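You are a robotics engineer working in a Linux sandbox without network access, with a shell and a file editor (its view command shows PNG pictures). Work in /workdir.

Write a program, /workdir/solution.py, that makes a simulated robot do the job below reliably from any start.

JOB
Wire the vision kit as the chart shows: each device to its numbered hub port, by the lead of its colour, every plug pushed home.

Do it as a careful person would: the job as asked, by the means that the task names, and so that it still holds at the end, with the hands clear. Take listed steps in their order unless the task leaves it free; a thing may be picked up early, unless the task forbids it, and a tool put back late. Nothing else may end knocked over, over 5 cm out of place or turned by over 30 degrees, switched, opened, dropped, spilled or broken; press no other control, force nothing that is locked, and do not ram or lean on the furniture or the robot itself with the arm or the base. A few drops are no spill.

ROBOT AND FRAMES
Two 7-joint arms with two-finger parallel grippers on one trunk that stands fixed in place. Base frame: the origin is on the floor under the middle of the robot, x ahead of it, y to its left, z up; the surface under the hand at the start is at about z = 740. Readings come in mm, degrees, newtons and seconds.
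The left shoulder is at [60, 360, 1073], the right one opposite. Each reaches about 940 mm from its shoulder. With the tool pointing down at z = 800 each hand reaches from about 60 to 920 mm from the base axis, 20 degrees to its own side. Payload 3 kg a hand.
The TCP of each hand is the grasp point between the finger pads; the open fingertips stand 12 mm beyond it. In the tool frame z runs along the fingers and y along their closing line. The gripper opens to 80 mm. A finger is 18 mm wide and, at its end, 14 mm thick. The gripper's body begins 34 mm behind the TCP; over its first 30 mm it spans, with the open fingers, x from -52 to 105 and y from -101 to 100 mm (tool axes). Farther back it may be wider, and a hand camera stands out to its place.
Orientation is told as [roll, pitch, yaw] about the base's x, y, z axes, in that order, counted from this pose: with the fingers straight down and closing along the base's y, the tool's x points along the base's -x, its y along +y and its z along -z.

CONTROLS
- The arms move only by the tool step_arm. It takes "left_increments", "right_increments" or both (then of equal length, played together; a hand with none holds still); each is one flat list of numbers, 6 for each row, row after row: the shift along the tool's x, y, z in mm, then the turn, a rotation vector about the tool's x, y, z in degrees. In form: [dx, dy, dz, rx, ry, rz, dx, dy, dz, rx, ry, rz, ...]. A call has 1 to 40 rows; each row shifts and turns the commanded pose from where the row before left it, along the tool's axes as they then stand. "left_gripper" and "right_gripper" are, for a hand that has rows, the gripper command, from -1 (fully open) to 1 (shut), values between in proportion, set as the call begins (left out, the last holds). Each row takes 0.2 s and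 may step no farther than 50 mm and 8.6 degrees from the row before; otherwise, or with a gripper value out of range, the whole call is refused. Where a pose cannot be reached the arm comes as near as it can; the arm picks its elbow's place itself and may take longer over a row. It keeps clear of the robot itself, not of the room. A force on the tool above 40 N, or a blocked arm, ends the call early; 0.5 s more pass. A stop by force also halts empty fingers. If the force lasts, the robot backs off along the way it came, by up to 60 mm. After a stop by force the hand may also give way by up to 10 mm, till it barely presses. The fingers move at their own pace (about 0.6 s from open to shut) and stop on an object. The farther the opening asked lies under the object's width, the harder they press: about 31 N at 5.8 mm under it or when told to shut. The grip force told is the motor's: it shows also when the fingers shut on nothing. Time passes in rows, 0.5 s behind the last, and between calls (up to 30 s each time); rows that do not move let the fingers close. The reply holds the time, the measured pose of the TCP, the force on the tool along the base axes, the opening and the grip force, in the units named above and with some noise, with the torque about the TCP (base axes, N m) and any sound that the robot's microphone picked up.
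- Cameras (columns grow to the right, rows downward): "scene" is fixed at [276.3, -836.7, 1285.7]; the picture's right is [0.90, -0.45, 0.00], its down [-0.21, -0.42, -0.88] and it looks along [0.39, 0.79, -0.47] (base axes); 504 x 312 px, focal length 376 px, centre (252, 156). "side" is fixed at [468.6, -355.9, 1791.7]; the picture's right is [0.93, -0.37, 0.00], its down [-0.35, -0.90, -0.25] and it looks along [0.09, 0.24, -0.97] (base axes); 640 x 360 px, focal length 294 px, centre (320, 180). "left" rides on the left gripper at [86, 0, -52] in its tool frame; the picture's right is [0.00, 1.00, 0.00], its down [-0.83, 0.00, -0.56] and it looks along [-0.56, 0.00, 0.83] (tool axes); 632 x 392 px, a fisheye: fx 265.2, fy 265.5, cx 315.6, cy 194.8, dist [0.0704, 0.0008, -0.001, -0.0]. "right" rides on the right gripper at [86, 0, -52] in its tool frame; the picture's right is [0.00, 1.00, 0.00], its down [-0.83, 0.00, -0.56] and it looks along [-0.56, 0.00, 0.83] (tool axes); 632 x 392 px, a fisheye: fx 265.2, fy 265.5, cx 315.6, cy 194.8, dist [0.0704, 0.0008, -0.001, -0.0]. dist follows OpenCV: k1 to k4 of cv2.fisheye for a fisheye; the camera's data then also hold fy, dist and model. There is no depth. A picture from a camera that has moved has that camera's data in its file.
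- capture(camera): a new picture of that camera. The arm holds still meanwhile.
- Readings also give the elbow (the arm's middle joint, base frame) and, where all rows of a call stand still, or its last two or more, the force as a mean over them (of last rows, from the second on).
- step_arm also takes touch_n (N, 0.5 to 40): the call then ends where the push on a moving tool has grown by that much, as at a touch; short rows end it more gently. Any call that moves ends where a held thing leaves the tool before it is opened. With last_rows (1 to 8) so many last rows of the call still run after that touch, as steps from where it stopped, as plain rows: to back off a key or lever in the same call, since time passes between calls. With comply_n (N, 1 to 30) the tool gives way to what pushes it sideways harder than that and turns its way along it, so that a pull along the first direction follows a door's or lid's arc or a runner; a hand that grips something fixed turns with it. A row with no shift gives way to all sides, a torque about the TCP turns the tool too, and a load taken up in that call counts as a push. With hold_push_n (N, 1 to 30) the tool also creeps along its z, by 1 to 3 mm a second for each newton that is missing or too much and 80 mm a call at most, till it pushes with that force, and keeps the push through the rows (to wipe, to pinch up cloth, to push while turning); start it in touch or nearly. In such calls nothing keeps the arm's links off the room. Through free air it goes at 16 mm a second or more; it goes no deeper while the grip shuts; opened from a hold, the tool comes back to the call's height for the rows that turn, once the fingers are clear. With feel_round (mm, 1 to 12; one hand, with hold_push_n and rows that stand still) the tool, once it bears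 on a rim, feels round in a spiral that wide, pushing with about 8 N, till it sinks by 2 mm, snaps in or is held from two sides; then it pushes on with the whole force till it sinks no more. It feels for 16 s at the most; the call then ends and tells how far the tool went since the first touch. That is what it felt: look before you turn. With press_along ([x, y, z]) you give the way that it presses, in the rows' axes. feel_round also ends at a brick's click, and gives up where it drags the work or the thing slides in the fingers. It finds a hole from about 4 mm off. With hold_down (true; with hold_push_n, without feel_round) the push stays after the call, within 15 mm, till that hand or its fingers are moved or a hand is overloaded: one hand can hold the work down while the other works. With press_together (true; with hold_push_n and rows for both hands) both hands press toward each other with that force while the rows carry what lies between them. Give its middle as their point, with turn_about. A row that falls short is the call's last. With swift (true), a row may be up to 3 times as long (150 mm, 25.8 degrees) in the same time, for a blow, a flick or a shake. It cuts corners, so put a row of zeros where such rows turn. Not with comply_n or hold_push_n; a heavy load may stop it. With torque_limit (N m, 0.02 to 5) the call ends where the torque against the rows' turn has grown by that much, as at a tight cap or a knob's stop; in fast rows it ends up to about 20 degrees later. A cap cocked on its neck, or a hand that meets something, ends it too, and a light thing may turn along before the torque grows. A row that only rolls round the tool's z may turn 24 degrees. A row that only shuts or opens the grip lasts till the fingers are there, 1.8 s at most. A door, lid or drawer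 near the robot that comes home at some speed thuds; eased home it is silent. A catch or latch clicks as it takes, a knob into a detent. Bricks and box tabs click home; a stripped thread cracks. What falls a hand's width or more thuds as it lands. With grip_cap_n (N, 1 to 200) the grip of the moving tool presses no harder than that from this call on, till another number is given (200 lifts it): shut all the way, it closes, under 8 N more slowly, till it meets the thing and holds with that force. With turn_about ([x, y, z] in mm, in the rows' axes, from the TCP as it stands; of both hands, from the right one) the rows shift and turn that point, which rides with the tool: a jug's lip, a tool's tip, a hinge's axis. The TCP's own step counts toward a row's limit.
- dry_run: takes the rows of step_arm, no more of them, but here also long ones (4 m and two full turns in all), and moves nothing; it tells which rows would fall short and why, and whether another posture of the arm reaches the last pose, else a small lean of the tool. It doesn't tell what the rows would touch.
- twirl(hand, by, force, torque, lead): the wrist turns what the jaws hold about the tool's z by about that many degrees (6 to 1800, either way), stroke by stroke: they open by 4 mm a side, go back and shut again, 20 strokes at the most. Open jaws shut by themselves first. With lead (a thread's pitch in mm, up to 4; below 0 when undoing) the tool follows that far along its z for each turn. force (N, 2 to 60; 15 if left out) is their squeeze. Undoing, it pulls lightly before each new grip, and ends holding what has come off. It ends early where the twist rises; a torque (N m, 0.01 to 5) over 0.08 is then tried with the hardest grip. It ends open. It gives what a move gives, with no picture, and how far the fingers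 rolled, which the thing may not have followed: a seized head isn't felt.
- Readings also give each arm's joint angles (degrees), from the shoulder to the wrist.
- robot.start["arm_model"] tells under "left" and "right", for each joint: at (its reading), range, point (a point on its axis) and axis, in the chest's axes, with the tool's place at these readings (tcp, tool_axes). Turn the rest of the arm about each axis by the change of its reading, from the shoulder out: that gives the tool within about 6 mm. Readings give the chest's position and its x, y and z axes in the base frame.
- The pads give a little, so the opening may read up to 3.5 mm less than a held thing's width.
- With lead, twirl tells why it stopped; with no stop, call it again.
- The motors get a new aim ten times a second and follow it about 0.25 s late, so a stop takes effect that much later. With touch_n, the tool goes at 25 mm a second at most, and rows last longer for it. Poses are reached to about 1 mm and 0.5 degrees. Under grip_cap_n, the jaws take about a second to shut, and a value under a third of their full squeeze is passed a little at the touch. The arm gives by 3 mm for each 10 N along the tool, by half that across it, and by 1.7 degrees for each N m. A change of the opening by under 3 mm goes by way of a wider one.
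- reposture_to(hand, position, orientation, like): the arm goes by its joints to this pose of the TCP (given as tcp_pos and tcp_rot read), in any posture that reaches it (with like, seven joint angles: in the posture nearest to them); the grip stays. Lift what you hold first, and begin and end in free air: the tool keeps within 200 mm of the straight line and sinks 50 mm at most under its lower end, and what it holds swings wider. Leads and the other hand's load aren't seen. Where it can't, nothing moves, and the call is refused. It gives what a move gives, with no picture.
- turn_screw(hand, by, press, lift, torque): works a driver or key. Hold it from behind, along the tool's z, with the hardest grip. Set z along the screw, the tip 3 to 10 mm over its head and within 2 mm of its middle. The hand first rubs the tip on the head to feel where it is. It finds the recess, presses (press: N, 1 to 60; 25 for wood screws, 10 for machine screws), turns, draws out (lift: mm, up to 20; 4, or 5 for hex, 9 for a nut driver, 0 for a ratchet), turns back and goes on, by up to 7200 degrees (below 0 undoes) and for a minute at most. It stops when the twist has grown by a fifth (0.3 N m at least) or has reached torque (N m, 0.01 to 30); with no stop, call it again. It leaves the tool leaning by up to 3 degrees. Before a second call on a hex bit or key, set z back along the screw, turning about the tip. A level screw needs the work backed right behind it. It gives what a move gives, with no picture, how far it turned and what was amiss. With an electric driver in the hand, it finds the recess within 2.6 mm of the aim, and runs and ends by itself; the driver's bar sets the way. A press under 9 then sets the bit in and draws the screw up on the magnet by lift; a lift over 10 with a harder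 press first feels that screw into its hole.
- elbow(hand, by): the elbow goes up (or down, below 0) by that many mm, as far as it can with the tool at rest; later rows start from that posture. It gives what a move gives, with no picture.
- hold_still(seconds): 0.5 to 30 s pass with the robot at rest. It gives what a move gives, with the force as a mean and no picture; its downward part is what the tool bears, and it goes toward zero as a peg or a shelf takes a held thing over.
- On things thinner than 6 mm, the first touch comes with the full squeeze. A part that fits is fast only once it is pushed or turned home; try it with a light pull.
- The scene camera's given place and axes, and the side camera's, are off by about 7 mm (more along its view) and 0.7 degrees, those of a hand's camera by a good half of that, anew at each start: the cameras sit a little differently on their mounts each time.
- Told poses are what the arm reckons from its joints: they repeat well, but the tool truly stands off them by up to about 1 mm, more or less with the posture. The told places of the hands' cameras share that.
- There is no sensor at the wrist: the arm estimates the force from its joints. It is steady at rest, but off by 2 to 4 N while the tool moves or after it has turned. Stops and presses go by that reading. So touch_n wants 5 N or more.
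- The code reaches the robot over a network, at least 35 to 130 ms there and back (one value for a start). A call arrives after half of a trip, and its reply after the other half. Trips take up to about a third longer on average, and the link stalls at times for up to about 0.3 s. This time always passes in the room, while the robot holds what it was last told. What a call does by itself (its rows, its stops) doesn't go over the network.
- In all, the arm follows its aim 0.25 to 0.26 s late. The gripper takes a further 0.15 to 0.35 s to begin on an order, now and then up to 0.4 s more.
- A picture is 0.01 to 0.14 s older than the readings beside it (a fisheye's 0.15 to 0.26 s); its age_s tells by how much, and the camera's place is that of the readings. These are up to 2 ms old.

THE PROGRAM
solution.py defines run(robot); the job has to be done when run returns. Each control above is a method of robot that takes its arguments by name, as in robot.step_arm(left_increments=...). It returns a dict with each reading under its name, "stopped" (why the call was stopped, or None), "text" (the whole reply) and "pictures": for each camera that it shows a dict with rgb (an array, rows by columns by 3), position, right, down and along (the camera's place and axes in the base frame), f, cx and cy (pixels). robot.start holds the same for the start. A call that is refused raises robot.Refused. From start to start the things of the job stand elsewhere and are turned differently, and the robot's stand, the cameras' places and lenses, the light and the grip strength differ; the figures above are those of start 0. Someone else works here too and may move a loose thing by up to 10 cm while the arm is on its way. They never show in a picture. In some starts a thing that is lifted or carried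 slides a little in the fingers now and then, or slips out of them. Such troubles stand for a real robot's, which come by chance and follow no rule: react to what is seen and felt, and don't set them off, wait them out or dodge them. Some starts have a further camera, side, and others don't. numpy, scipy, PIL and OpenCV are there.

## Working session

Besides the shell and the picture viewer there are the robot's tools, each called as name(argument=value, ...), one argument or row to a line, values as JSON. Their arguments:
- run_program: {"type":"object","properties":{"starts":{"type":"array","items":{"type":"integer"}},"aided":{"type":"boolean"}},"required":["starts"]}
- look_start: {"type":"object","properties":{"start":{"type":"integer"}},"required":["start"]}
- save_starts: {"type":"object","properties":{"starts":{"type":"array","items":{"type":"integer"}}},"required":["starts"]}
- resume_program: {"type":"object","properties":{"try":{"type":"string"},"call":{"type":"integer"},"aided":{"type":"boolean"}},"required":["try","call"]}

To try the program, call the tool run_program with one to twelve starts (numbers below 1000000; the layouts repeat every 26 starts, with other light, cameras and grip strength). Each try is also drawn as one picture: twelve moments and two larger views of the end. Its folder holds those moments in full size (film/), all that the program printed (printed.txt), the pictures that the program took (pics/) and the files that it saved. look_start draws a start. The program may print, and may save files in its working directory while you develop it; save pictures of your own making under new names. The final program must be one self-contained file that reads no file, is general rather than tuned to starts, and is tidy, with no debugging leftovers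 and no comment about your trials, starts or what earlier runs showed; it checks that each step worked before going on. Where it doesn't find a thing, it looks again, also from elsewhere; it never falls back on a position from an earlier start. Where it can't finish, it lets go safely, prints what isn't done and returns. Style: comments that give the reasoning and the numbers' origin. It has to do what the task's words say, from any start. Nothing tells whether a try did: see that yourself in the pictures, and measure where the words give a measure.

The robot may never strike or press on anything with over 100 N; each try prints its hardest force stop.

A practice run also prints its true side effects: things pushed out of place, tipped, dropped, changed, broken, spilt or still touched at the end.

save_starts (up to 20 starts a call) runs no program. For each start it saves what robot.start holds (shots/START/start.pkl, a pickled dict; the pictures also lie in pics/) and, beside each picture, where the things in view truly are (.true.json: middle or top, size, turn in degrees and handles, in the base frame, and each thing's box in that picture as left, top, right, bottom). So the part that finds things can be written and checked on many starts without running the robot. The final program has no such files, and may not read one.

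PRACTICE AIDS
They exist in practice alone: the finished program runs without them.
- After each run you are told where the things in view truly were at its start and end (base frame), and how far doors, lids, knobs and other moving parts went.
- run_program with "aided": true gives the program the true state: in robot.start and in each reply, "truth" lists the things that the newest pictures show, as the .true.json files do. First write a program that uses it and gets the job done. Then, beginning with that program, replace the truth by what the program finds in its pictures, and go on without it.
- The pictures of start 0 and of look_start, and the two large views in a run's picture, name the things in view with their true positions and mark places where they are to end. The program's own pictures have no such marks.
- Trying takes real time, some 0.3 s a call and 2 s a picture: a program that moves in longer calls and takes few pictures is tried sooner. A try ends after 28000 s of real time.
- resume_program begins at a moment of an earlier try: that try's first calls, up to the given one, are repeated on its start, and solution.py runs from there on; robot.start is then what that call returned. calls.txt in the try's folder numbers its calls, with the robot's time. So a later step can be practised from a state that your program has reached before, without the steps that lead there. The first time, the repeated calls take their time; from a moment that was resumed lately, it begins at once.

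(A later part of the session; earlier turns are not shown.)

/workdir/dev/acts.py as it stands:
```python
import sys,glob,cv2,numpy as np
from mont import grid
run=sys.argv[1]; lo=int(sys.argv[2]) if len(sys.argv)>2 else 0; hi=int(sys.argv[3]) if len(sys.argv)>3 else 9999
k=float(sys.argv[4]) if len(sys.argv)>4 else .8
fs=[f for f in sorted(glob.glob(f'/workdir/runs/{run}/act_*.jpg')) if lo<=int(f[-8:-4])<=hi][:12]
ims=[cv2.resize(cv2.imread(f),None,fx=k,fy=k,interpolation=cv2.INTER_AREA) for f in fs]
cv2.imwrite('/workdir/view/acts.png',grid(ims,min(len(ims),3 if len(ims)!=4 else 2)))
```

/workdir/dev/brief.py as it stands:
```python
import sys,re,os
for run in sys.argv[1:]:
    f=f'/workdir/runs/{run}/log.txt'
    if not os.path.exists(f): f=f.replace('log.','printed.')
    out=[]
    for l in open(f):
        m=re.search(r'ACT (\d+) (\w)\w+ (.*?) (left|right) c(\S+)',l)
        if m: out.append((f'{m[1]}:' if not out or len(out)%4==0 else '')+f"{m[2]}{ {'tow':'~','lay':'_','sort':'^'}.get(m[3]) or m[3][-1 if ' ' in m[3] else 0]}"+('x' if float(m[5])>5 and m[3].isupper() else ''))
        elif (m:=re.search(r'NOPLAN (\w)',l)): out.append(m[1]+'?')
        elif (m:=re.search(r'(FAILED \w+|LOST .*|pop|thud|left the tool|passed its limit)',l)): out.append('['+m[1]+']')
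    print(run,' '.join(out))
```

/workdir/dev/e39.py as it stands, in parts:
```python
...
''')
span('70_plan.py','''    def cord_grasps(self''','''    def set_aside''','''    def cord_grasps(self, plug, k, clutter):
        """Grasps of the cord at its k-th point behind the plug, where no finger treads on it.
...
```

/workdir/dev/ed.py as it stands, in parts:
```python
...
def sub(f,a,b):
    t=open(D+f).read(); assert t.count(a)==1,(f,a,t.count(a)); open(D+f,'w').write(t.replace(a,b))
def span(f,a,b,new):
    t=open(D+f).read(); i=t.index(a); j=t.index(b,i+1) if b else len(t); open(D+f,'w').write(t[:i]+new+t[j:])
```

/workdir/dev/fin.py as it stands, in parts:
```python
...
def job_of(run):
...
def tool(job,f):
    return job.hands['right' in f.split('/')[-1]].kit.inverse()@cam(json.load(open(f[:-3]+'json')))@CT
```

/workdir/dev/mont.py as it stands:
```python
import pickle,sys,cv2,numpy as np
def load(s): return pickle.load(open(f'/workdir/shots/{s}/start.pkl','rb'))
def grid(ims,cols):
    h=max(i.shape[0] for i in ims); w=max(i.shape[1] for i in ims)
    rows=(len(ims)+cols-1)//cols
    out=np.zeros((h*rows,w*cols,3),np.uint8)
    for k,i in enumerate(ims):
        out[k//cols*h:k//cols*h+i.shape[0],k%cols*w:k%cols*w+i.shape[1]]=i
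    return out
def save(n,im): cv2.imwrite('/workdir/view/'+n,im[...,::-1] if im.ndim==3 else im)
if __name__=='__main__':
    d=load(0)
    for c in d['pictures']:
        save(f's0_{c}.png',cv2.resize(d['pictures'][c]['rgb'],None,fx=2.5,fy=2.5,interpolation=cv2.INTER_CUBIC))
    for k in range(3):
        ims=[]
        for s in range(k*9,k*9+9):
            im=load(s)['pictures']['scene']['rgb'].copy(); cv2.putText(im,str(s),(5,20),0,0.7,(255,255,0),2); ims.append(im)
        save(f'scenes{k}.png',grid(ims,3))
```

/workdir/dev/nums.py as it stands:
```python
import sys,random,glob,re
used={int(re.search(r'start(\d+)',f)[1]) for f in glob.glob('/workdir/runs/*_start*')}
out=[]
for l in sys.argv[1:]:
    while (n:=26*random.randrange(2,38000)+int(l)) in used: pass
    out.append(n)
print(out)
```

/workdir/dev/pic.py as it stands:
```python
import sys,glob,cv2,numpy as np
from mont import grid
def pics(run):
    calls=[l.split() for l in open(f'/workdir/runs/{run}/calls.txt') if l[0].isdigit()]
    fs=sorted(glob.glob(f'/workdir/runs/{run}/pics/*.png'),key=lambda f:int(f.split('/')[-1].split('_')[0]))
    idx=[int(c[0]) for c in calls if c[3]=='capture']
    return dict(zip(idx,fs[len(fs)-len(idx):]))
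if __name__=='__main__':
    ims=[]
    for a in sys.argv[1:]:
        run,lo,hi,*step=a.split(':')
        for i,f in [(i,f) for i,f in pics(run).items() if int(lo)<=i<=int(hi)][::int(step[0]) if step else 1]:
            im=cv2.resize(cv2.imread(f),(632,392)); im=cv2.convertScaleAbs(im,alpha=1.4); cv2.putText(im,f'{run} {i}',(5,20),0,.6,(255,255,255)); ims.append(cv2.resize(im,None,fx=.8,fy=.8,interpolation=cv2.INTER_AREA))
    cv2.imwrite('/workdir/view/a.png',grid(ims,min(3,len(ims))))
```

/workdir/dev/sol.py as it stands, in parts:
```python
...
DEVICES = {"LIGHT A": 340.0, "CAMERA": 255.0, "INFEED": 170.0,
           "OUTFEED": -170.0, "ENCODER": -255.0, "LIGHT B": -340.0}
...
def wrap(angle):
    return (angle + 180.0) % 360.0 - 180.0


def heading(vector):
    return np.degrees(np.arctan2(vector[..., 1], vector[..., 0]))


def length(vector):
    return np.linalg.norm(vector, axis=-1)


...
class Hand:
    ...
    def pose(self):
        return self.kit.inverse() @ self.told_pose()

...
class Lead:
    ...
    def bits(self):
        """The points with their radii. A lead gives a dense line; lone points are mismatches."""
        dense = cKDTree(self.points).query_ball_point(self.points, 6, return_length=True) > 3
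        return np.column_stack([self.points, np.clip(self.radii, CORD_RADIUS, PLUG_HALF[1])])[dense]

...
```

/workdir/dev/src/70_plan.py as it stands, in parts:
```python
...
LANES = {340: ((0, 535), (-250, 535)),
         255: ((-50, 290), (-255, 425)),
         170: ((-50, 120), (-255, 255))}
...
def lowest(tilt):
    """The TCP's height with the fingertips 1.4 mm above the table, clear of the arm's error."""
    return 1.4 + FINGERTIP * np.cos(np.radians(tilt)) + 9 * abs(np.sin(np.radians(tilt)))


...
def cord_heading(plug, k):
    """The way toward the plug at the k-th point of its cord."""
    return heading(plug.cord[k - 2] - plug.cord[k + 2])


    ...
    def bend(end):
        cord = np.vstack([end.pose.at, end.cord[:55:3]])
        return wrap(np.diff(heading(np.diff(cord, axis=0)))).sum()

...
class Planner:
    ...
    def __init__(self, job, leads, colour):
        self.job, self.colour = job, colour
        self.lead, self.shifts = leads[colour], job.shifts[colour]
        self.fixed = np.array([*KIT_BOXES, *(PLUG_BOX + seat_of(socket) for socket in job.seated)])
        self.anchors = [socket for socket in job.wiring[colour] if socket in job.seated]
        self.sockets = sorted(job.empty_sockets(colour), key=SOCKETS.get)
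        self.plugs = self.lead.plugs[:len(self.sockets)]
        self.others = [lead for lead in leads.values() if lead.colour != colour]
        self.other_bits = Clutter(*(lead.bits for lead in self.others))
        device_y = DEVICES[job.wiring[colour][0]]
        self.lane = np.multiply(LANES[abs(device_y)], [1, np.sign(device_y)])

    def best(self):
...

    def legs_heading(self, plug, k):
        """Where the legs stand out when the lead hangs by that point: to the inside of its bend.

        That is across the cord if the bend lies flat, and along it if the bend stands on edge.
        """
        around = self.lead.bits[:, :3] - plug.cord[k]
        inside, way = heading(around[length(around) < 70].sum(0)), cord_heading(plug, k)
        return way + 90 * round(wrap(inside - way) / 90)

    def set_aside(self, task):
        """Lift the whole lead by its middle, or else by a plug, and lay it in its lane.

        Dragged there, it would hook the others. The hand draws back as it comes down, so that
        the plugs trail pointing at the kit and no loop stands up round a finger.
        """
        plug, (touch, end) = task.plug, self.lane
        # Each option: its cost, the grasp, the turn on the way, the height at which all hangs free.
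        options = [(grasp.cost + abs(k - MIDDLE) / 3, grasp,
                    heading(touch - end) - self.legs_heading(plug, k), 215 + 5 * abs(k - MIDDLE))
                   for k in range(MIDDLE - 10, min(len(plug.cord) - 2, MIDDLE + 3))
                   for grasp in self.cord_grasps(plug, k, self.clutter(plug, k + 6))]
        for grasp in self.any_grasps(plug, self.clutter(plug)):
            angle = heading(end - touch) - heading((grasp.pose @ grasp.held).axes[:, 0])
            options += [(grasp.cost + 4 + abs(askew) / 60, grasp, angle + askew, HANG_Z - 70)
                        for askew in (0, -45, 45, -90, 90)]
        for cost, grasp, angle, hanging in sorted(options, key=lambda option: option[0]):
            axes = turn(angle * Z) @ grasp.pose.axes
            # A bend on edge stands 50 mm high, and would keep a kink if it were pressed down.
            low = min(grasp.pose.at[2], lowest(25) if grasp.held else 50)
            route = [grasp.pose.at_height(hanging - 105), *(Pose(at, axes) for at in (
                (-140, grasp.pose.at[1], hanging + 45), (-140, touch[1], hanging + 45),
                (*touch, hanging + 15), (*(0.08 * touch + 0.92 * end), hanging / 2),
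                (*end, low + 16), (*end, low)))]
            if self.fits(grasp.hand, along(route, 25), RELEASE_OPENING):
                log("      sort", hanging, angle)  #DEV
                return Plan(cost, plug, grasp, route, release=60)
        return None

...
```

```bash
cd /workdir/dev; python3 brief.py 042_start626106 043_start85150; grep -h -E 'ACT|inward|FAILED|HOOK' ../runs/042_*/log.txt ../runs/043_*/log.txt | cut -c1-190; python3 pic.py 042_start626106:13:30 043_start85150:13:30 042_start626106:45:58:2
```

```text
042_start626106 12:p^ p5 pE
043_start85150 12:p^ p~ p_ p^ 106:p5 p_ pE
[12 435s] ACT 12 purple sort right c7.4 [-221.7 -423.2   39.7] yaw 27 tilt 0 open 18.0 -> [-255.  -425.    39.7] -37 z 265.0
[21 458s]     inward 2667 595
[38 475s] ACT 38 purple HUB 5 right c0.5 [ -94.9 -332.1   16.1] yaw 14 tilt 25 open 36.08 -> [-38.5 -51.   54.6] 0 z 200.0
[56 506s] ACT 56 purple ENCODER right c0.3 [-118.5 -286.5   16.1] yaw -55 tilt 25 open 31.04 -> [ -38.5 -255.    54.6] 0 z 80.0
[12 358s] ACT 12 purple sort right c7.7 [-217.5 -413.    36.7] yaw 23 tilt 0 open 18.0 -> [-255.  -425.    36.7] -37 z 260.0
[21 382s]     inward 3118 580
[38 401s] ACT 38 purple tow right c21.1 [-201.6 -407.7   27.7] yaw 38 tilt 0 open 18.0 -> [-210.4 -517.4   27.7] 65 z 25.0
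[56 429s] ACT 56 purple lay right c7.2 [-140.9 -383.8   16.3] yaw 95 tilt 25 open 41.12 -> [ -69.6 -417.3   16.1] 36 z 50.0
[80 470s] ACT 80 purple sort right c12.9 [-185.2 -546.4   42.7] yaw 59 tilt 0 open 18.0 -> [-255.  -425.    42.7] -37 z 285.0
[89 498s]     inward 2369 766
[106 516s] ACT 106 purple HUB 5 right c0.1 [-104.9 -313.8   16.1] yaw 21 tilt 25 open 31.04 -> [-38.5 -51.   54.6] 0 z 200.0
[129 554s] ACT 129 purple lay right c6.9 [-157.8 -151.1   16.1] yaw 85 tilt 25 open 30.08 -> [-129.7 -224.1   16.1] 108 z 50.0
[147 588s] ACT 147 purple ENCODER right c0.9 [-128.7 -222.2   16.1] yaw -45 tilt 25 open 36.08 -> [ -38.5 -255.    54.6] 0 z 80.0
```

View /workdir/view/a.png

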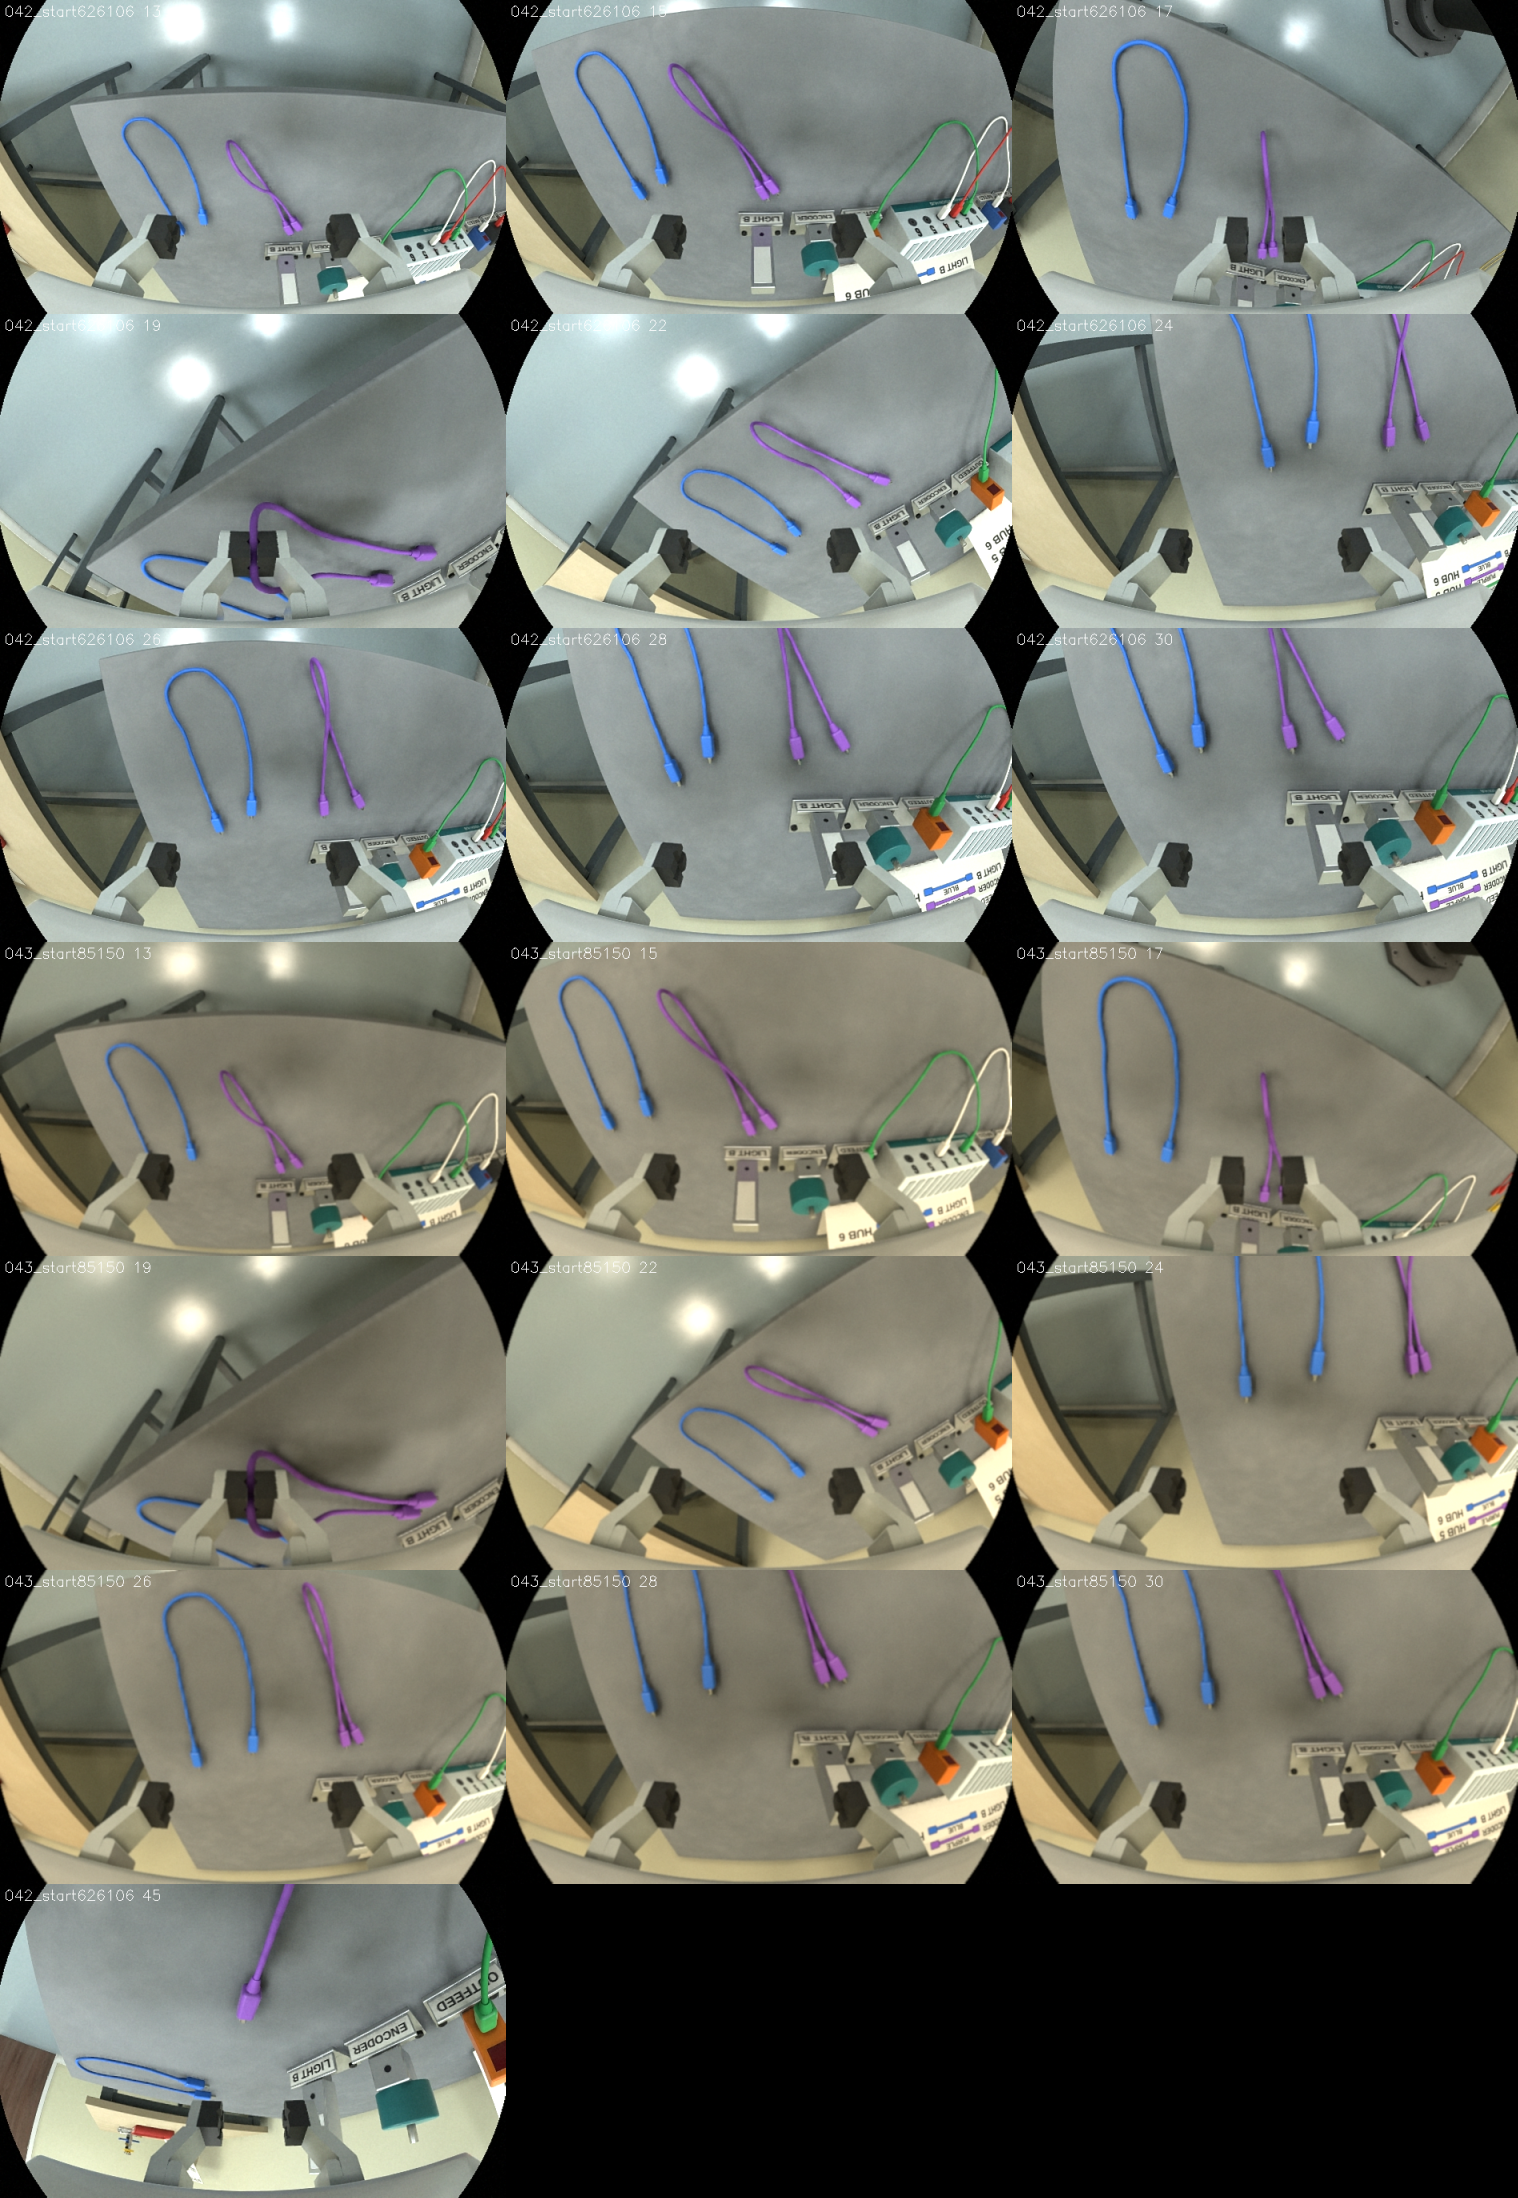

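```bash
cd /workdir/dev; cat > e39c.py <<'E'
from ed import *
span('70_plan.py','''    def legs_heading(self''','''    def set_aside''','''    def legs_heading(self, plug, k):
        """Where the legs stand out when the lead hangs by that point: to the inside of its bend."""
        around = self.lead.bits[:, :3] - plug.cord[k]
        inside, way = heading(around[length(around) < 70].sum(0)), cord_heading(plug, k)
        return way + np.copysign(90, wrap(inside - way))

''')
sub('70_plan.py','''            # A bend on edge stands 50 mm high, and would keep a kink if it were pressed down.
            low = min(grasp.pose.at[2], lowest(25) if grasp.held else 50)
''','''            # A bend that stood on edge would keep a kink if it were pressed right down.
            low = min(grasp.pose.at[2], lowest(25) if grasp.held else 28)
''')
E
python3 e39c.py; ./build.sh dev/xr2.py
```

```text
(no output)
```

resume_program(
  try="038_start626106",
  call=244,
)

```text
start 626106: the program ran to its end; ended at 507 s after 54 calls; force stops 0; side effects: none; picture: runs/044_start626106/film.png
truly, at the start (base frame, mm): yellow lead middle [609.0, -1.0, 743.0]; yellow plug middle [715.0, 50.0, 746.0], turned -76.0 degrees; yellow plug middle [727.0, 3.0, 746.0], turned -76.0 degrees; red lead middle [511.0, 226.0, 740.0]; red plug middle [617.0, 277.0, 746.0], turned -76.0 degrees; red plug middle [629.0, 231.0, 746.0], turned -76.0 degrees; white lead middle [628.0, -172.0, 743.0]; white plug middle [712.0, -89.0, 746.0], turned -57.0 degrees; white plug middle [738.0, -129.0, 746.0], turned -57.0 degrees; green lead middle [689.0, 25.0, 748.0]; green plug middle [734.0, 132.0, 746.0], turned -33.0 degrees; green plug middle [774.0, 106.0, 746.0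], turned -33.0 degrees; purple lead middle [629.0, -439.0, 744.0]; purple plug middle [734.0, -383.0, 747.0], turned -75.0 degrees; purple plug middle [747.0, -430.0, 746.0], turned -72.0 degrees; blue lead middle [674.0, -377.0, 743.0]
truly, at the end (base frame, mm): yellow lead middle [611.0, 432.0, 743.0]; yellow plug middle [740.0, 446.0, 746.0], turned -98.0 degrees; yellow plug middle [708.0, 378.0, 746.0], turned -93.0 degrees; red lead middle [679.0, 35.0, 766.0]; red plug middle [776.0, 155.0, 785.0], turned -90.0 degrees; red plug middle [776.0, -83.0, 785.0], turned -90.0 degrees; white lead middle [672.0, -25.0, 761.0]; white plug middle [776.0, 70.0, 785.0], turned -90.0 degrees; white plug middle [776.0, -117.0, 785.0], turned -90.0 degrees; green lead middle [676.0, -157.0, 763.0]; green plug middle [775.0, -49.0, 784.0], turned -90.0 degrees; green plug middle [776.0, -270.0, 785.0], turned -90.0 degrees; purple lead middle [674.0, -252.0, 765.0]; purple plug middle [775.0, -151.0, 786.0], turned -90.0 degrees; purple plug middle [776.0, -355.0, 785.0], turned -90.0 degrees; blue lead middle [613.0, -625.0, 743.0]
Not done: yellow plug in LIGHT A, yellow plug in HUB 1, blue plug in LIGHT B, blue plug in HUB 6
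```

resume_program(
  try="037_start85150",
  call=194,
)

```text
start 85150: the program ran to its end; ended at 462 s after 68 calls; force stops 0; side effects: none; picture: runs/045_start85150/film.png
truly, at the start (base frame, mm): yellow lead middle [609.0, -1.0, 743.0]; yellow plug middle [715.0, 50.0, 746.0], turned -76.0 degrees; yellow plug middle [727.0, 3.0, 746.0], turned -76.0 degrees; red lead middle [511.0, 226.0, 740.0]; red plug middle [617.0, 277.0, 746.0], turned -76.0 degrees; red plug middle [629.0, 231.0, 746.0], turned -76.0 degrees; white lead middle [628.0, -172.0, 743.0]; white plug middle [712.0, -89.0, 746.0], turned -57.0 degrees; white plug middle [738.0, -129.0, 746.0], turned -57.0 degrees; green lead middle [689.0, 25.0, 748.0]; green plug middle [734.0, 132.0, 746.0], turned -33.0 degrees; green plug middle [774.0, 106.0, 746.0], turned -33.0 degrees; purple lead middle [629.0, -439.0, 744.0]; purple plug middle [734.0, -383.0, 747.0], turned -75.0 degrees; purple plug middle [747.0, -430.0, 746.0], turned -72.0 degrees; blue lead middle [674.0, -377.0, 743.0]
truly, at the end (base frame, mm): yellow lead middle [613.0, 444.0, 743.0]; yellow plug middle [711.0, 495.0, 746.0], turned -84.0 degrees; yellow plug middle [739.0, 447.0, 746.0], turned -76.0 degrees; red lead middle [511.0, 226.0, 740.0]; red plug middle [617.0, 277.0, 746.0], turned -76.0 degrees; red plug middle [629.0, 231.0, 746.0], turned -76.0 degrees; white lead middle [672.0, -24.0, 762.0]; white plug middle [776.0, 70.0, 785.0], turned -90.0 degrees; white plug middle [776.0, -117.0, 785.0], turned -90.0 degrees; green lead middle [676.0, -157.0, 764.0]; green plug middle [776.0, -49.0, 785.0], turned -90.0 degrees; green plug middle [776.0, -270.0, 785.0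], turned -90.0 degrees; purple lead middle [674.0, -253.0, 770.0]; purple plug middle [776.0, -355.0, 785.0], turned 90.0 degrees; purple plug middle [776.0, -151.0, 785.0], turned -122.0 degrees; blue lead middle [612.0, -627.0, 743.0]
Not done: yellow plug in LIGHT A, yellow plug in HUB 1, red plug in CAMERA, red plug in HUB 3, blue plug in LIGHT B, blue plug in HUB 6
```

resume_program(
  try="038_start610381",
  call=220,
)

```text
start 610381: the program ran to its end; ended at 689 s after 175 calls; force stops 0; side effects: none; picture: runs/046_start610381/film.png
truly, at the start (base frame, mm): yellow lead middle [603.0, 30.0, 743.0]; yellow plug middle [713.0, 72.0, 746.0], turned -81.0 degrees; yellow plug middle [720.0, 24.0, 746.0], turned -81.0 degrees; red lead middle [591.0, 174.0, 743.0]; red plug middle [627.0, 287.0, 746.0], turned -30.0 degrees; red plug middle [669.0, 263.0, 746.0], turned -30.0 degrees; white lead middle [648.0, -145.0, 743.0]; white plug middle [720.0, -52.0, 746.0], turned -50.0 degrees; white plug middle [751.0, -88.0, 746.0], turned -50.0 degrees; green lead middle [658.0, 65.0, 746.0]; green plug middle [699.0, 173.0, 746.0], turned -27.0 degrees; green plug middle [742.0, 151.0, 746.0], turned -27.0 degrees; purple lead middle [591.0, -384.0, 743.0]; purple plug middle [689.0, -317.0, 747.0], turned -66.0 degrees; purple plug middle [707.0, -361.0, 746.0], turned -68.0 degrees; blue lead middle [676.0, -268.0, 743.0]
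truly, at the end (base frame, mm): yellow lead middle [612.0, 478.0, 743.0]; yellow plug middle [739.0, 483.0, 746.0], turned -103.0 degrees; yellow plug middle [710.0, 428.0, 746.0], turned -90.0 degrees; red lead middle [591.0, 174.0, 743.0]; red plug middle [627.0, 287.0, 746.0], turned -30.0 degrees; red plug middle [669.0, 263.0, 746.0], turned -30.0 degrees; white lead middle [671.0, 26.0, 764.0]; white plug middle [775.0, 120.0, 786.0], turned -90.0 degrees; white plug middle [776.0, -67.0, 785.0], turned -91.0 degrees; green lead middle [683.0, -102.0, 774.0]; green plug middle [776.0, 1.0, 785.0], turned -85.0 degrees; green plug middle [775.0, -220.0, 786.0], turned -173.0 degrees; purple lead middle [674.0, -205.0, 763.0]; purple plug middle [776.0, -101.0, 785.0], turned -89.0 degrees; purple plug middle [776.0, -305.0, 785.0], turned -90.0 degrees; blue lead middle [612.0, -580.0, 743.0]
Not done: yellow plug in LIGHT A, yellow plug in HUB 1, red plug in CAMERA, red plug in HUB 3, blue plug in LIGHT B, blue plug in HUB 6
```

resume_program(
  try="036_start103172",
  call=419,
)

```text
start 103172: the program ran to its end; ended at 1037 s after 164 calls; force stops 1, the hardest at 40 N; side effects: none; picture: runs/047_start103172/film.png
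truly, at the start (base frame, mm): yellow lead middle [624.0, -43.0, 743.0]; yellow plug middle [687.0, 56.0, 746.0], turned -45.0 degrees; yellow plug middle [722.0, 22.0, 746.0], turned -45.0 degrees; red lead middle [709.0, 179.0, 743.0]; red plug middle [733.0, 295.0, 746.0], turned -23.0 degrees; red plug middle [777.0, 275.0, 746.0], turned -23.0 degrees; white lead middle [630.0, -153.0, 743.0]; white plug middle [688.0, -51.0, 746.0], turned -42.0 degrees; white plug middle [724.0, -83.0, 746.0], turned -42.0 degrees; green lead middle [646.0, 134.0, 744.0]; green plug middle [759.0, 162.0, 747.0], turned -88.0 degrees; green plug middle [764.0, 115.0, 747.0], turned -89.0 degrees; purple lead middle [644.0, -284.0, 744.0]; purple plug middle [759.0, -252.0, 747.0], turned -86.0 degrees; purple plug middle [759.0, -301.0, 746.0], turned -85.0 degrees; blue lead middle [664.0, -257.0, 744.0]
truly, at the end (base frame, mm): yellow lead middle [684.0, 161.0, 764.0]; yellow plug middle [776.0, 290.0, 785.0], turned -90.0 degrees; yellow plug middle [776.0, 35.0, 785.0], turned -90.0 degrees; red lead middle [679.0, 90.0, 768.0]; red plug middle [776.0, 205.0, 785.0], turned -90.0 degrees; red plug middle [776.0, -33.0, 785.0], turned -90.0 degrees; white lead middle [672.0, 23.0, 761.0]; white plug middle [776.0, 120.0, 785.0], turned -89.0 degrees; white plug middle [776.0, -67.0, 785.0], turned -91.0 degrees; green lead middle [677.0, -108.0, 766.0]; green plug middle [776.0, -220.0, 785.0], turned 89.0 degrees; green plug middle [776.0, 1.0, 785.0], turned 91.0 degrees; purple lead middle [674.0, -203.0, 768.0]; purple plug middle [776.0, -305.0, 785.0], turned 90.0 degrees; purple plug middle [776.0, -101.0, 785.0], turned 89.0 degrees; blue lead middle [683.0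, -262.0, 769.0]
All twelve plugs are home as the chart shows.
```

```bash
cd /workdir/dev; python3 brief.py $(cd ../runs; ls -d 04[4-7]_*); grep -h -E 'ACT|inward|FAILED|HOOK' ../runs/04[4-7]_*/log.txt | cut -c1-160
```

```text
044_start626106 6:p~ p5 pE
045_start85150 12:p^ p5 pE
046_start610381 6:g^ g~ g^ g^ 118:g^ g2 gO
047_start103172 r? r~ r? r_ [passed its limit] [FAILED take] r? r^ 87:rCx r~ r~ r3
[6 427s] ACT 6 purple tow right c9.6 [-148.4 -374.6   19.4] yaw 33 tilt 0 open 18.0 -> [-216.9 -333.4   19.4] 9 z 25.0
[25 452s] ACT 25 purple HUB 5 right c4.0 [-123.4 -320.3   16.1] yaw -45 tilt 25 open 46.16 -> [-38.5 -51.   54.6] 0 z 200.0
[42 483s] ACT 42 purple ENCODER right c0.3 [-111.4 -287.6   16.1] yaw -53 tilt 25 open 31.04 -> [ -38.5 -255.    54.6] 0 z 80.0
[12 358s] ACT 12 purple sort right c7.8 [-216.6 -412.9   38.2] yaw 26 tilt 0 open 18.0 -> [-255. -425.   28.] -57 z 260.0
[22 384s]     inward 3834 493
[39 403s] ACT 39 purple HUB 5 right c0.2 [-117.5 -303.2   16.1] yaw 38 tilt 25 open 31.04 -> [-38.5 -51.   54.6] 0 z 200.0
[56 436s] ACT 56 purple ENCODER right c0.3 [-109.4 -293.    16.1] yaw -53 tilt 25 open 31.04 -> [ -38.5 -255.    54.6] 0 z 80.0
[6 398s] ACT 6 green sort right c25.5 [-163.    22.2   22.4] yaw 40 tilt 0 open 26.75 -> [-255.  -255.    22.4] 98 z 265.0
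[17 427s]     inward 1327 1310
[40 456s] ACT 40 green tow right c20.4 [-200.4 -164.1   13.4] yaw 28 tilt 0 open 26.75 -> [-166.9 -236.8   13.4] 54 z 25.0
[58 489s] ACT 58 green sort right c18.2 [-232.  -320.    36.7] yaw 55 tilt 0 open 18.0 -> [-255. -255.   28.] 123 z 260.0
[67 513s]     inward 1768 463
[90 541s] ACT 90 green sort right c14.7 [-265.5 -228.5   13.4] yaw 52 tilt 0 open 18.0 -> [-255.  -255.    13.4] 123 z 260.0
[100 568s]     inward 1721 890
[118 589s] ACT 118 green sort right c16.5 [-211.8 -279.3   13.4] yaw 58 tilt 0 open 18.0 -> [-255.  -255.    13.4] -57 z 260.0
[128 617s]     inward 4224 785
[145 635s] ACT 145 green HUB 2 right c1.1 [-121.5 -167.3   16.1] yaw 34 tilt 25 open 26.0 -> [-38.5  51.   54.6] 0 z 200.0
[162 665s] ACT 162 green OUTFEED right c1.3 [ -98.8 -133.3   16.1] yaw -30 tilt 25 open 36.08 -> [ -38.5 -170.    54.6] 0 z 80.0
[12 740s] ACT 12 red tow left c31.6 [-135.7  -46.3   15. ] yaw -52 tilt 12 open 26.75 -> [-215.6 -121.9   15. ] -75 z 50.0
[36 787s] ACT 36 red lay left c12.9 [-180.5   -0.3   23.8] yaw -73 tilt 25 open 31.04 -> [-158.9  299.4   16.1] -88 z 50.0
[41 800s] FAILED take
[60 834s] ACT 60 red sort left c12.4 [-150.9 -132.8   51.6] yaw -51 tilt 12 open 26.75 -> [-255.  425.   28.] -98 z 285.0
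[70 872s]     inward 2262 729
[87 890s] ACT 87 red CAMERA left c12.4 [-113.9  397.3   16.2] yaw -14 tilt 28 open 26.0 -> [-40.5 255.   54.7] 0 z 440.0
[114 942s] ACT 114 red tow left c12.5 [-204.4  171.5   13.4] yaw -70 tilt 0 open 18.0 -> [-183.4  248.7   13.4] -78 z 25.0
[134 977s] ACT 134 red tow left c12.3 [-207.6  229.5   13.4] yaw -80 tilt 0 open 18.0 -> [-192.8  308.1   13.4] -85 z 25.0
[152 1008s] ACT 152 red HUB 3 left c0.6 [-187.9  143.2   16.1] yaw -79 tilt 25 open 31.04 -> [-38.5  17.   54.6] 0 z 80.0
```

```bash
cd /workdir/dev; grep -E '^\[(3[6-9]|4[0-6]) ' ../runs/047_start103172/log.txt | cut -c1-260; python3 - <<'E'
import pickle,numpy as np
st,rec=pickle.load(open('/workdir/runs/047_start103172/rec.pkl','rb'))
for i in range(35,44):
    n,kw,q=rec[i]
    if n!='capture': print(i+1,n,{k:(len(v)//6 if 'incr' in k else v) for k,v in kw.items()},q['left_tcp_pos'],q['left_tcp_rot'],q['left_force'],q['left_ft_torque'],q['left_joint angles'],q['stopped'])
E
python3 - <<'E'
import sys; sys.path.insert(0,'/workdir/dev')
from fin import *
job,P=job_of('038_start377394'); last=0; o=[]
for i,f in P.items():
    t=tool(job,f)
    if t.at[2]<150 and i>55: o.append(f'{i}{f[-9:-8]} {t.at.round().astype(int).tolist()} y{S.wrap(S.heading(t.axes[:,1])-90):.0f} t{np.degrees(np.arccos(-t.axes[2,2])):.0f} next+{min([j for j in P if j>i])-i}')
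print('\n'.join(o))
E
```

```text
[36 787s]     fills HUB 4 0.0 0.0
[36 787s]     red [(0.67, -182, 3, 15, 119, 11), (0.54, -175, -8, 7, -97, -2), (0.74, -179, 30, 13, 107, 3)] [210, 185, 35]
[36 787s]       sort 370.0 40.1
[36 787s]       sort 370.0 87.58
[36 787s]     plans [(2.9, 'CAMERA', False), (12.5, 'HUB 3', True)] [(12.9, 'lay', 3), (18.1, 'sort', 3), (23.9, 'sort', 30)]
[36 787s] ACT 36 red lay left c12.9 [-180.5   -0.3   23.8] yaw -73 tilt 25 open 31.04 -> [-158.9  299.4   16.1] -88 z 50.0
[38 796s]     hover 2.67 0.0 0.0
[40 799s]     down [-0.1  0.1 -0.5] [-1.1 -0.6  1.3]
[41 800s]    ! step_arm None stopped in row 2 (left hand): the force on the tool passed its limit at 40 N (the readings are from after the stop); the commanded
[41 800s]     grip 2.0 40.9 [ 0.  -0.2  3.1] [-1.2 -0.5  1.4]
[41 800s] FAILED take
37 step_arm {'left_gripper': 0.22399999999999998, 'left_increments': 14} [611.0, -50.1, 840.2] [0.2, -25.0, -73.1] [0.9, 1.2, -0.5] [-0.3, 0.01, -0.05] [6.3, 41.4, 29.8, 109.9, -5.9, 14.7, -41.1] None
39 step_arm {'left_increments': 4} [610.0, -50.0, 787.4] [0.2, -24.9, -73.7] [0.5, 0.5, -0.9] [-0.28, -0.06, -0.08] [8.4, 47.9, 27.3, 107.6, -7.6, 10.9, -42.0] None
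40 step_arm {'touch_n': 9, 'left_increments': 5} [610.2, -49.7, 764.2] [-0.3, -25.2, -73.0] [-1.1, -0.6, 1.3] [0.28, 0.0, 0.1] [8.9, 51.1, 26.6, 106.2, -7.9, 9.1, -42.2] None
41 step_arm {'left_gripper': 1.0, 'left_increments': 3} [610.3, -50.0, 767.8] [-0.3, -25.3, -72.9] [-1.2, -0.5, 1.4] [0.21, 0.2, 0.13] [8.8, 50.7, 26.8, 106.4, -7.8, 9.4, -42.1] stopped in row 2 (left hand): the force on the tool passed its limit at 40 N (the readings are from after the stop); the commanded pose is now the measured one
42 step_arm {'left_gripper': 0.5, 'left_increments': 3} [610.8, -49.7, 767.8] [-0.3, -25.3, -72.9] [0.2, 0.9, 2.8] [0.1, 0.13, 0.11] [8.7, 50.7, 26.8, 106.3, -7.8, 9.4, -42.1] None
43 step_arm {'left_increments': 2} [610.6, -49.9, 786.9] [-0.3, -25.2, -72.9] [-1.0, 0.3, 2.0] [0.3, 0.03, -0.03] [8.0, 48.2, 27.7, 107.5, -7.4, 10.8, -41.7] None
44 step_arm {'left_gripper': 0.15500000000000003, 'left_increments': 5} [609.7, -50.9, 828.2] [-0.3, -25.2, -72.9] [0.6, 0.0, 0.4] [0.1, 0.22, 0.06] [6.2, 43.1, 30.0, 109.5, -6.4, 13.9, -41.1] None
57r [-222, -224, 88] y51 t0 next+8
65r [-257, -426, 14] y123 t0 next+5
78r [-205, -231, 88] y89 t0 next+7
85r [-251, -535, 14] y90 t0 next+5
111_ [-229, -37, 87] y-86 t1 next+7
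118_ [-249, 534, 15] y-90 t0 next+5
145_ [-106, -6, 91] y36 t25 next+13
164r [-70, -11, 91] y-30 t25 next+12
182_ [-126, 185, 90] y-81 t12 next+8
190_ [-255, 423, 16] y-99 t12 next+5
203_ [-81, 209, 88] y3 t0 next+10
222r [-74, 216, 90] y-1 t28 next+13
248r [-171, -184, 91] y-65 t25 next+11
271r [-162, -281, 91] y39 t25 next+11
288r [-105, -264, 92] y-69 t25 next+12
312_ [-102, 283, 92] y-28 t25 next+11
335_ [-155, 169, 92] y63 t28 next+13
354r [-89, -478, 91] y0 t25 next+11
378r [-144, -319, 91] y-60 t25 next+12
396_ [-54, 525, 91] y1 t25 next+11
413_ [-151, 324, 91] y62 t25 next+11
```

```bash
cd /workdir/dev; grep -E 'plans' ../runs/046_*/log.txt | cut -c1-220; python3 acts.py 046_start610381 0 150 0.7
```

```text
[6 398s]     plans [(4.3, 'OUTFEED', False), (11.3, 'HUB 2', True)] [(25.5, 'sort', 188)]
[34 446s]     plans [(8.7, 'OUTFEED', True)] [(22.8, 'tow', -95), (21.9, 'sort', -95)]
[40 456s]     plans [(8.7, 'OUTFEED', True)] [(20.4, 'tow', -95), (22.5, 'sort', -95)]
[58 489s]     plans [(9.0, 'OUTFEED', True)] [(19.4, 'tow', -156), (18.2, 'sort', -156)]
[84 533s]     plans [(11.2, 'HUB 2', True)] [(28.3, 'tow', -97), (22.3, 'sort', -97)]
[90 541s]     plans [(3.5, 'HUB 2', False), (8.7, 'OUTFEED', True)] [(25.8, 'tow', -97), (14.7, 'sort', -97)]
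[118 589s]     plans [(3.4, 'HUB 2', False), (8.8, 'OUTFEED', True)] [(20.4, 'tow', -119), (23.8, 'tow', -109), (17.1, 'sort', -119), (16.5, 'sort', -109)]
[145 635s]     plans [(0.0, 'HUB 2', False), (8.8, 'OUTFEED', True)] [(1.1, 'HUB 2', -162)]
[162 665s]     plans [(0.0, 'OUTFEED', False)] [(16.0, 'HUB 2!', 51), (1.3, 'OUTFEED', -138)]
```

View /workdir/view/acts.png

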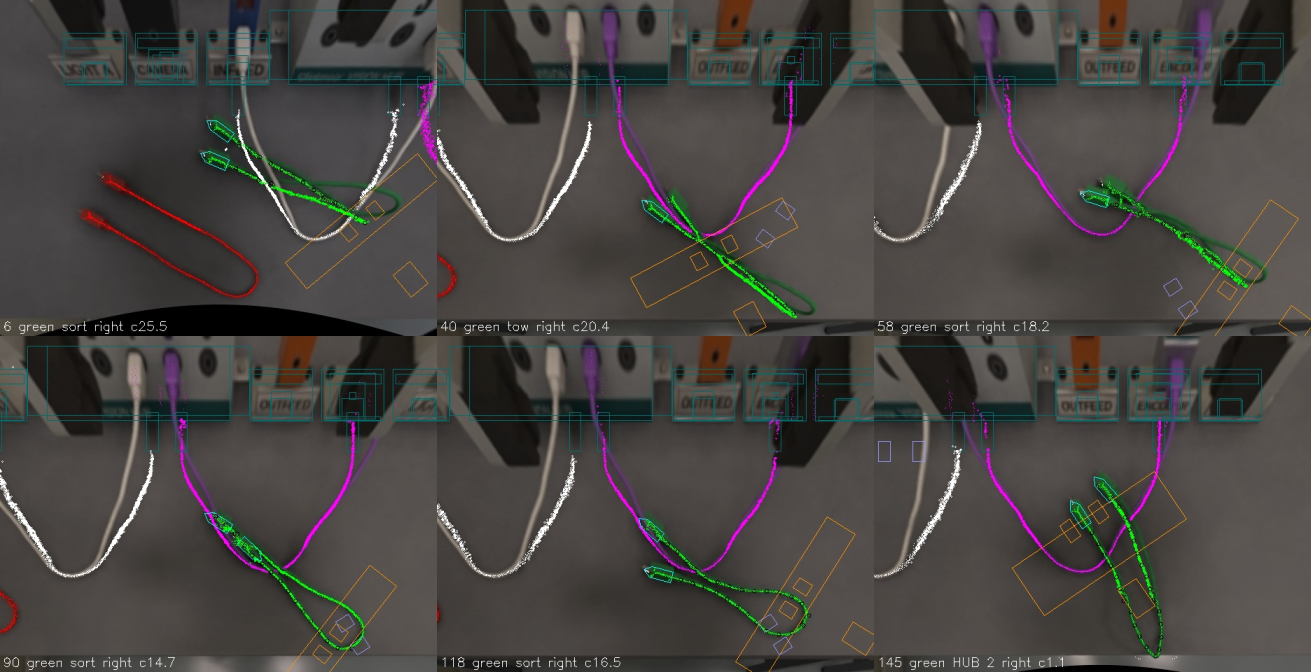

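```bash
cd /workdir/dev; cat > e39d.py <<'E'
from ed import *
sub('70_plan.py','''        device_y = DEVICES[job.wiring[colour][0]]
        self.lane = np.multiply(LANES[abs(device_y)], [1, np.sign(device_y)])
''','''        # A lead farther out that is wired already crosses this one's lane, and has left its own.
        device = job.wiring[colour][0]
        side = np.sign(DEVICES[device])
        farthest = max(side * DEVICES[name] for name in (device, *job.seated.keys() & DEVICES))
        self.lane = np.multiply(LANES[farthest], [1, side])
''')
E
python3 e39d.py; echo 'MOST_ACTIONS=40' > x1.py; ./build.sh dev/x1.py; python3 t_fin.py 038_start610381:220:green:wp | grep ACT; python3 nums.py 0 0 0 5 5 4 7 8 6 20 21 14
```

```text
[0 0s] ACT 0 green sort right c20.1 [-162.3   23.7   48.7] yaw 64 tilt 0 open 18.0 -> [-255. -425.   28.] 123 z 265.0
[618748, 703482, 960362, 6713, 70257, 879610, 969027, 440292, 115420, 964360, 723367, 282166]
```

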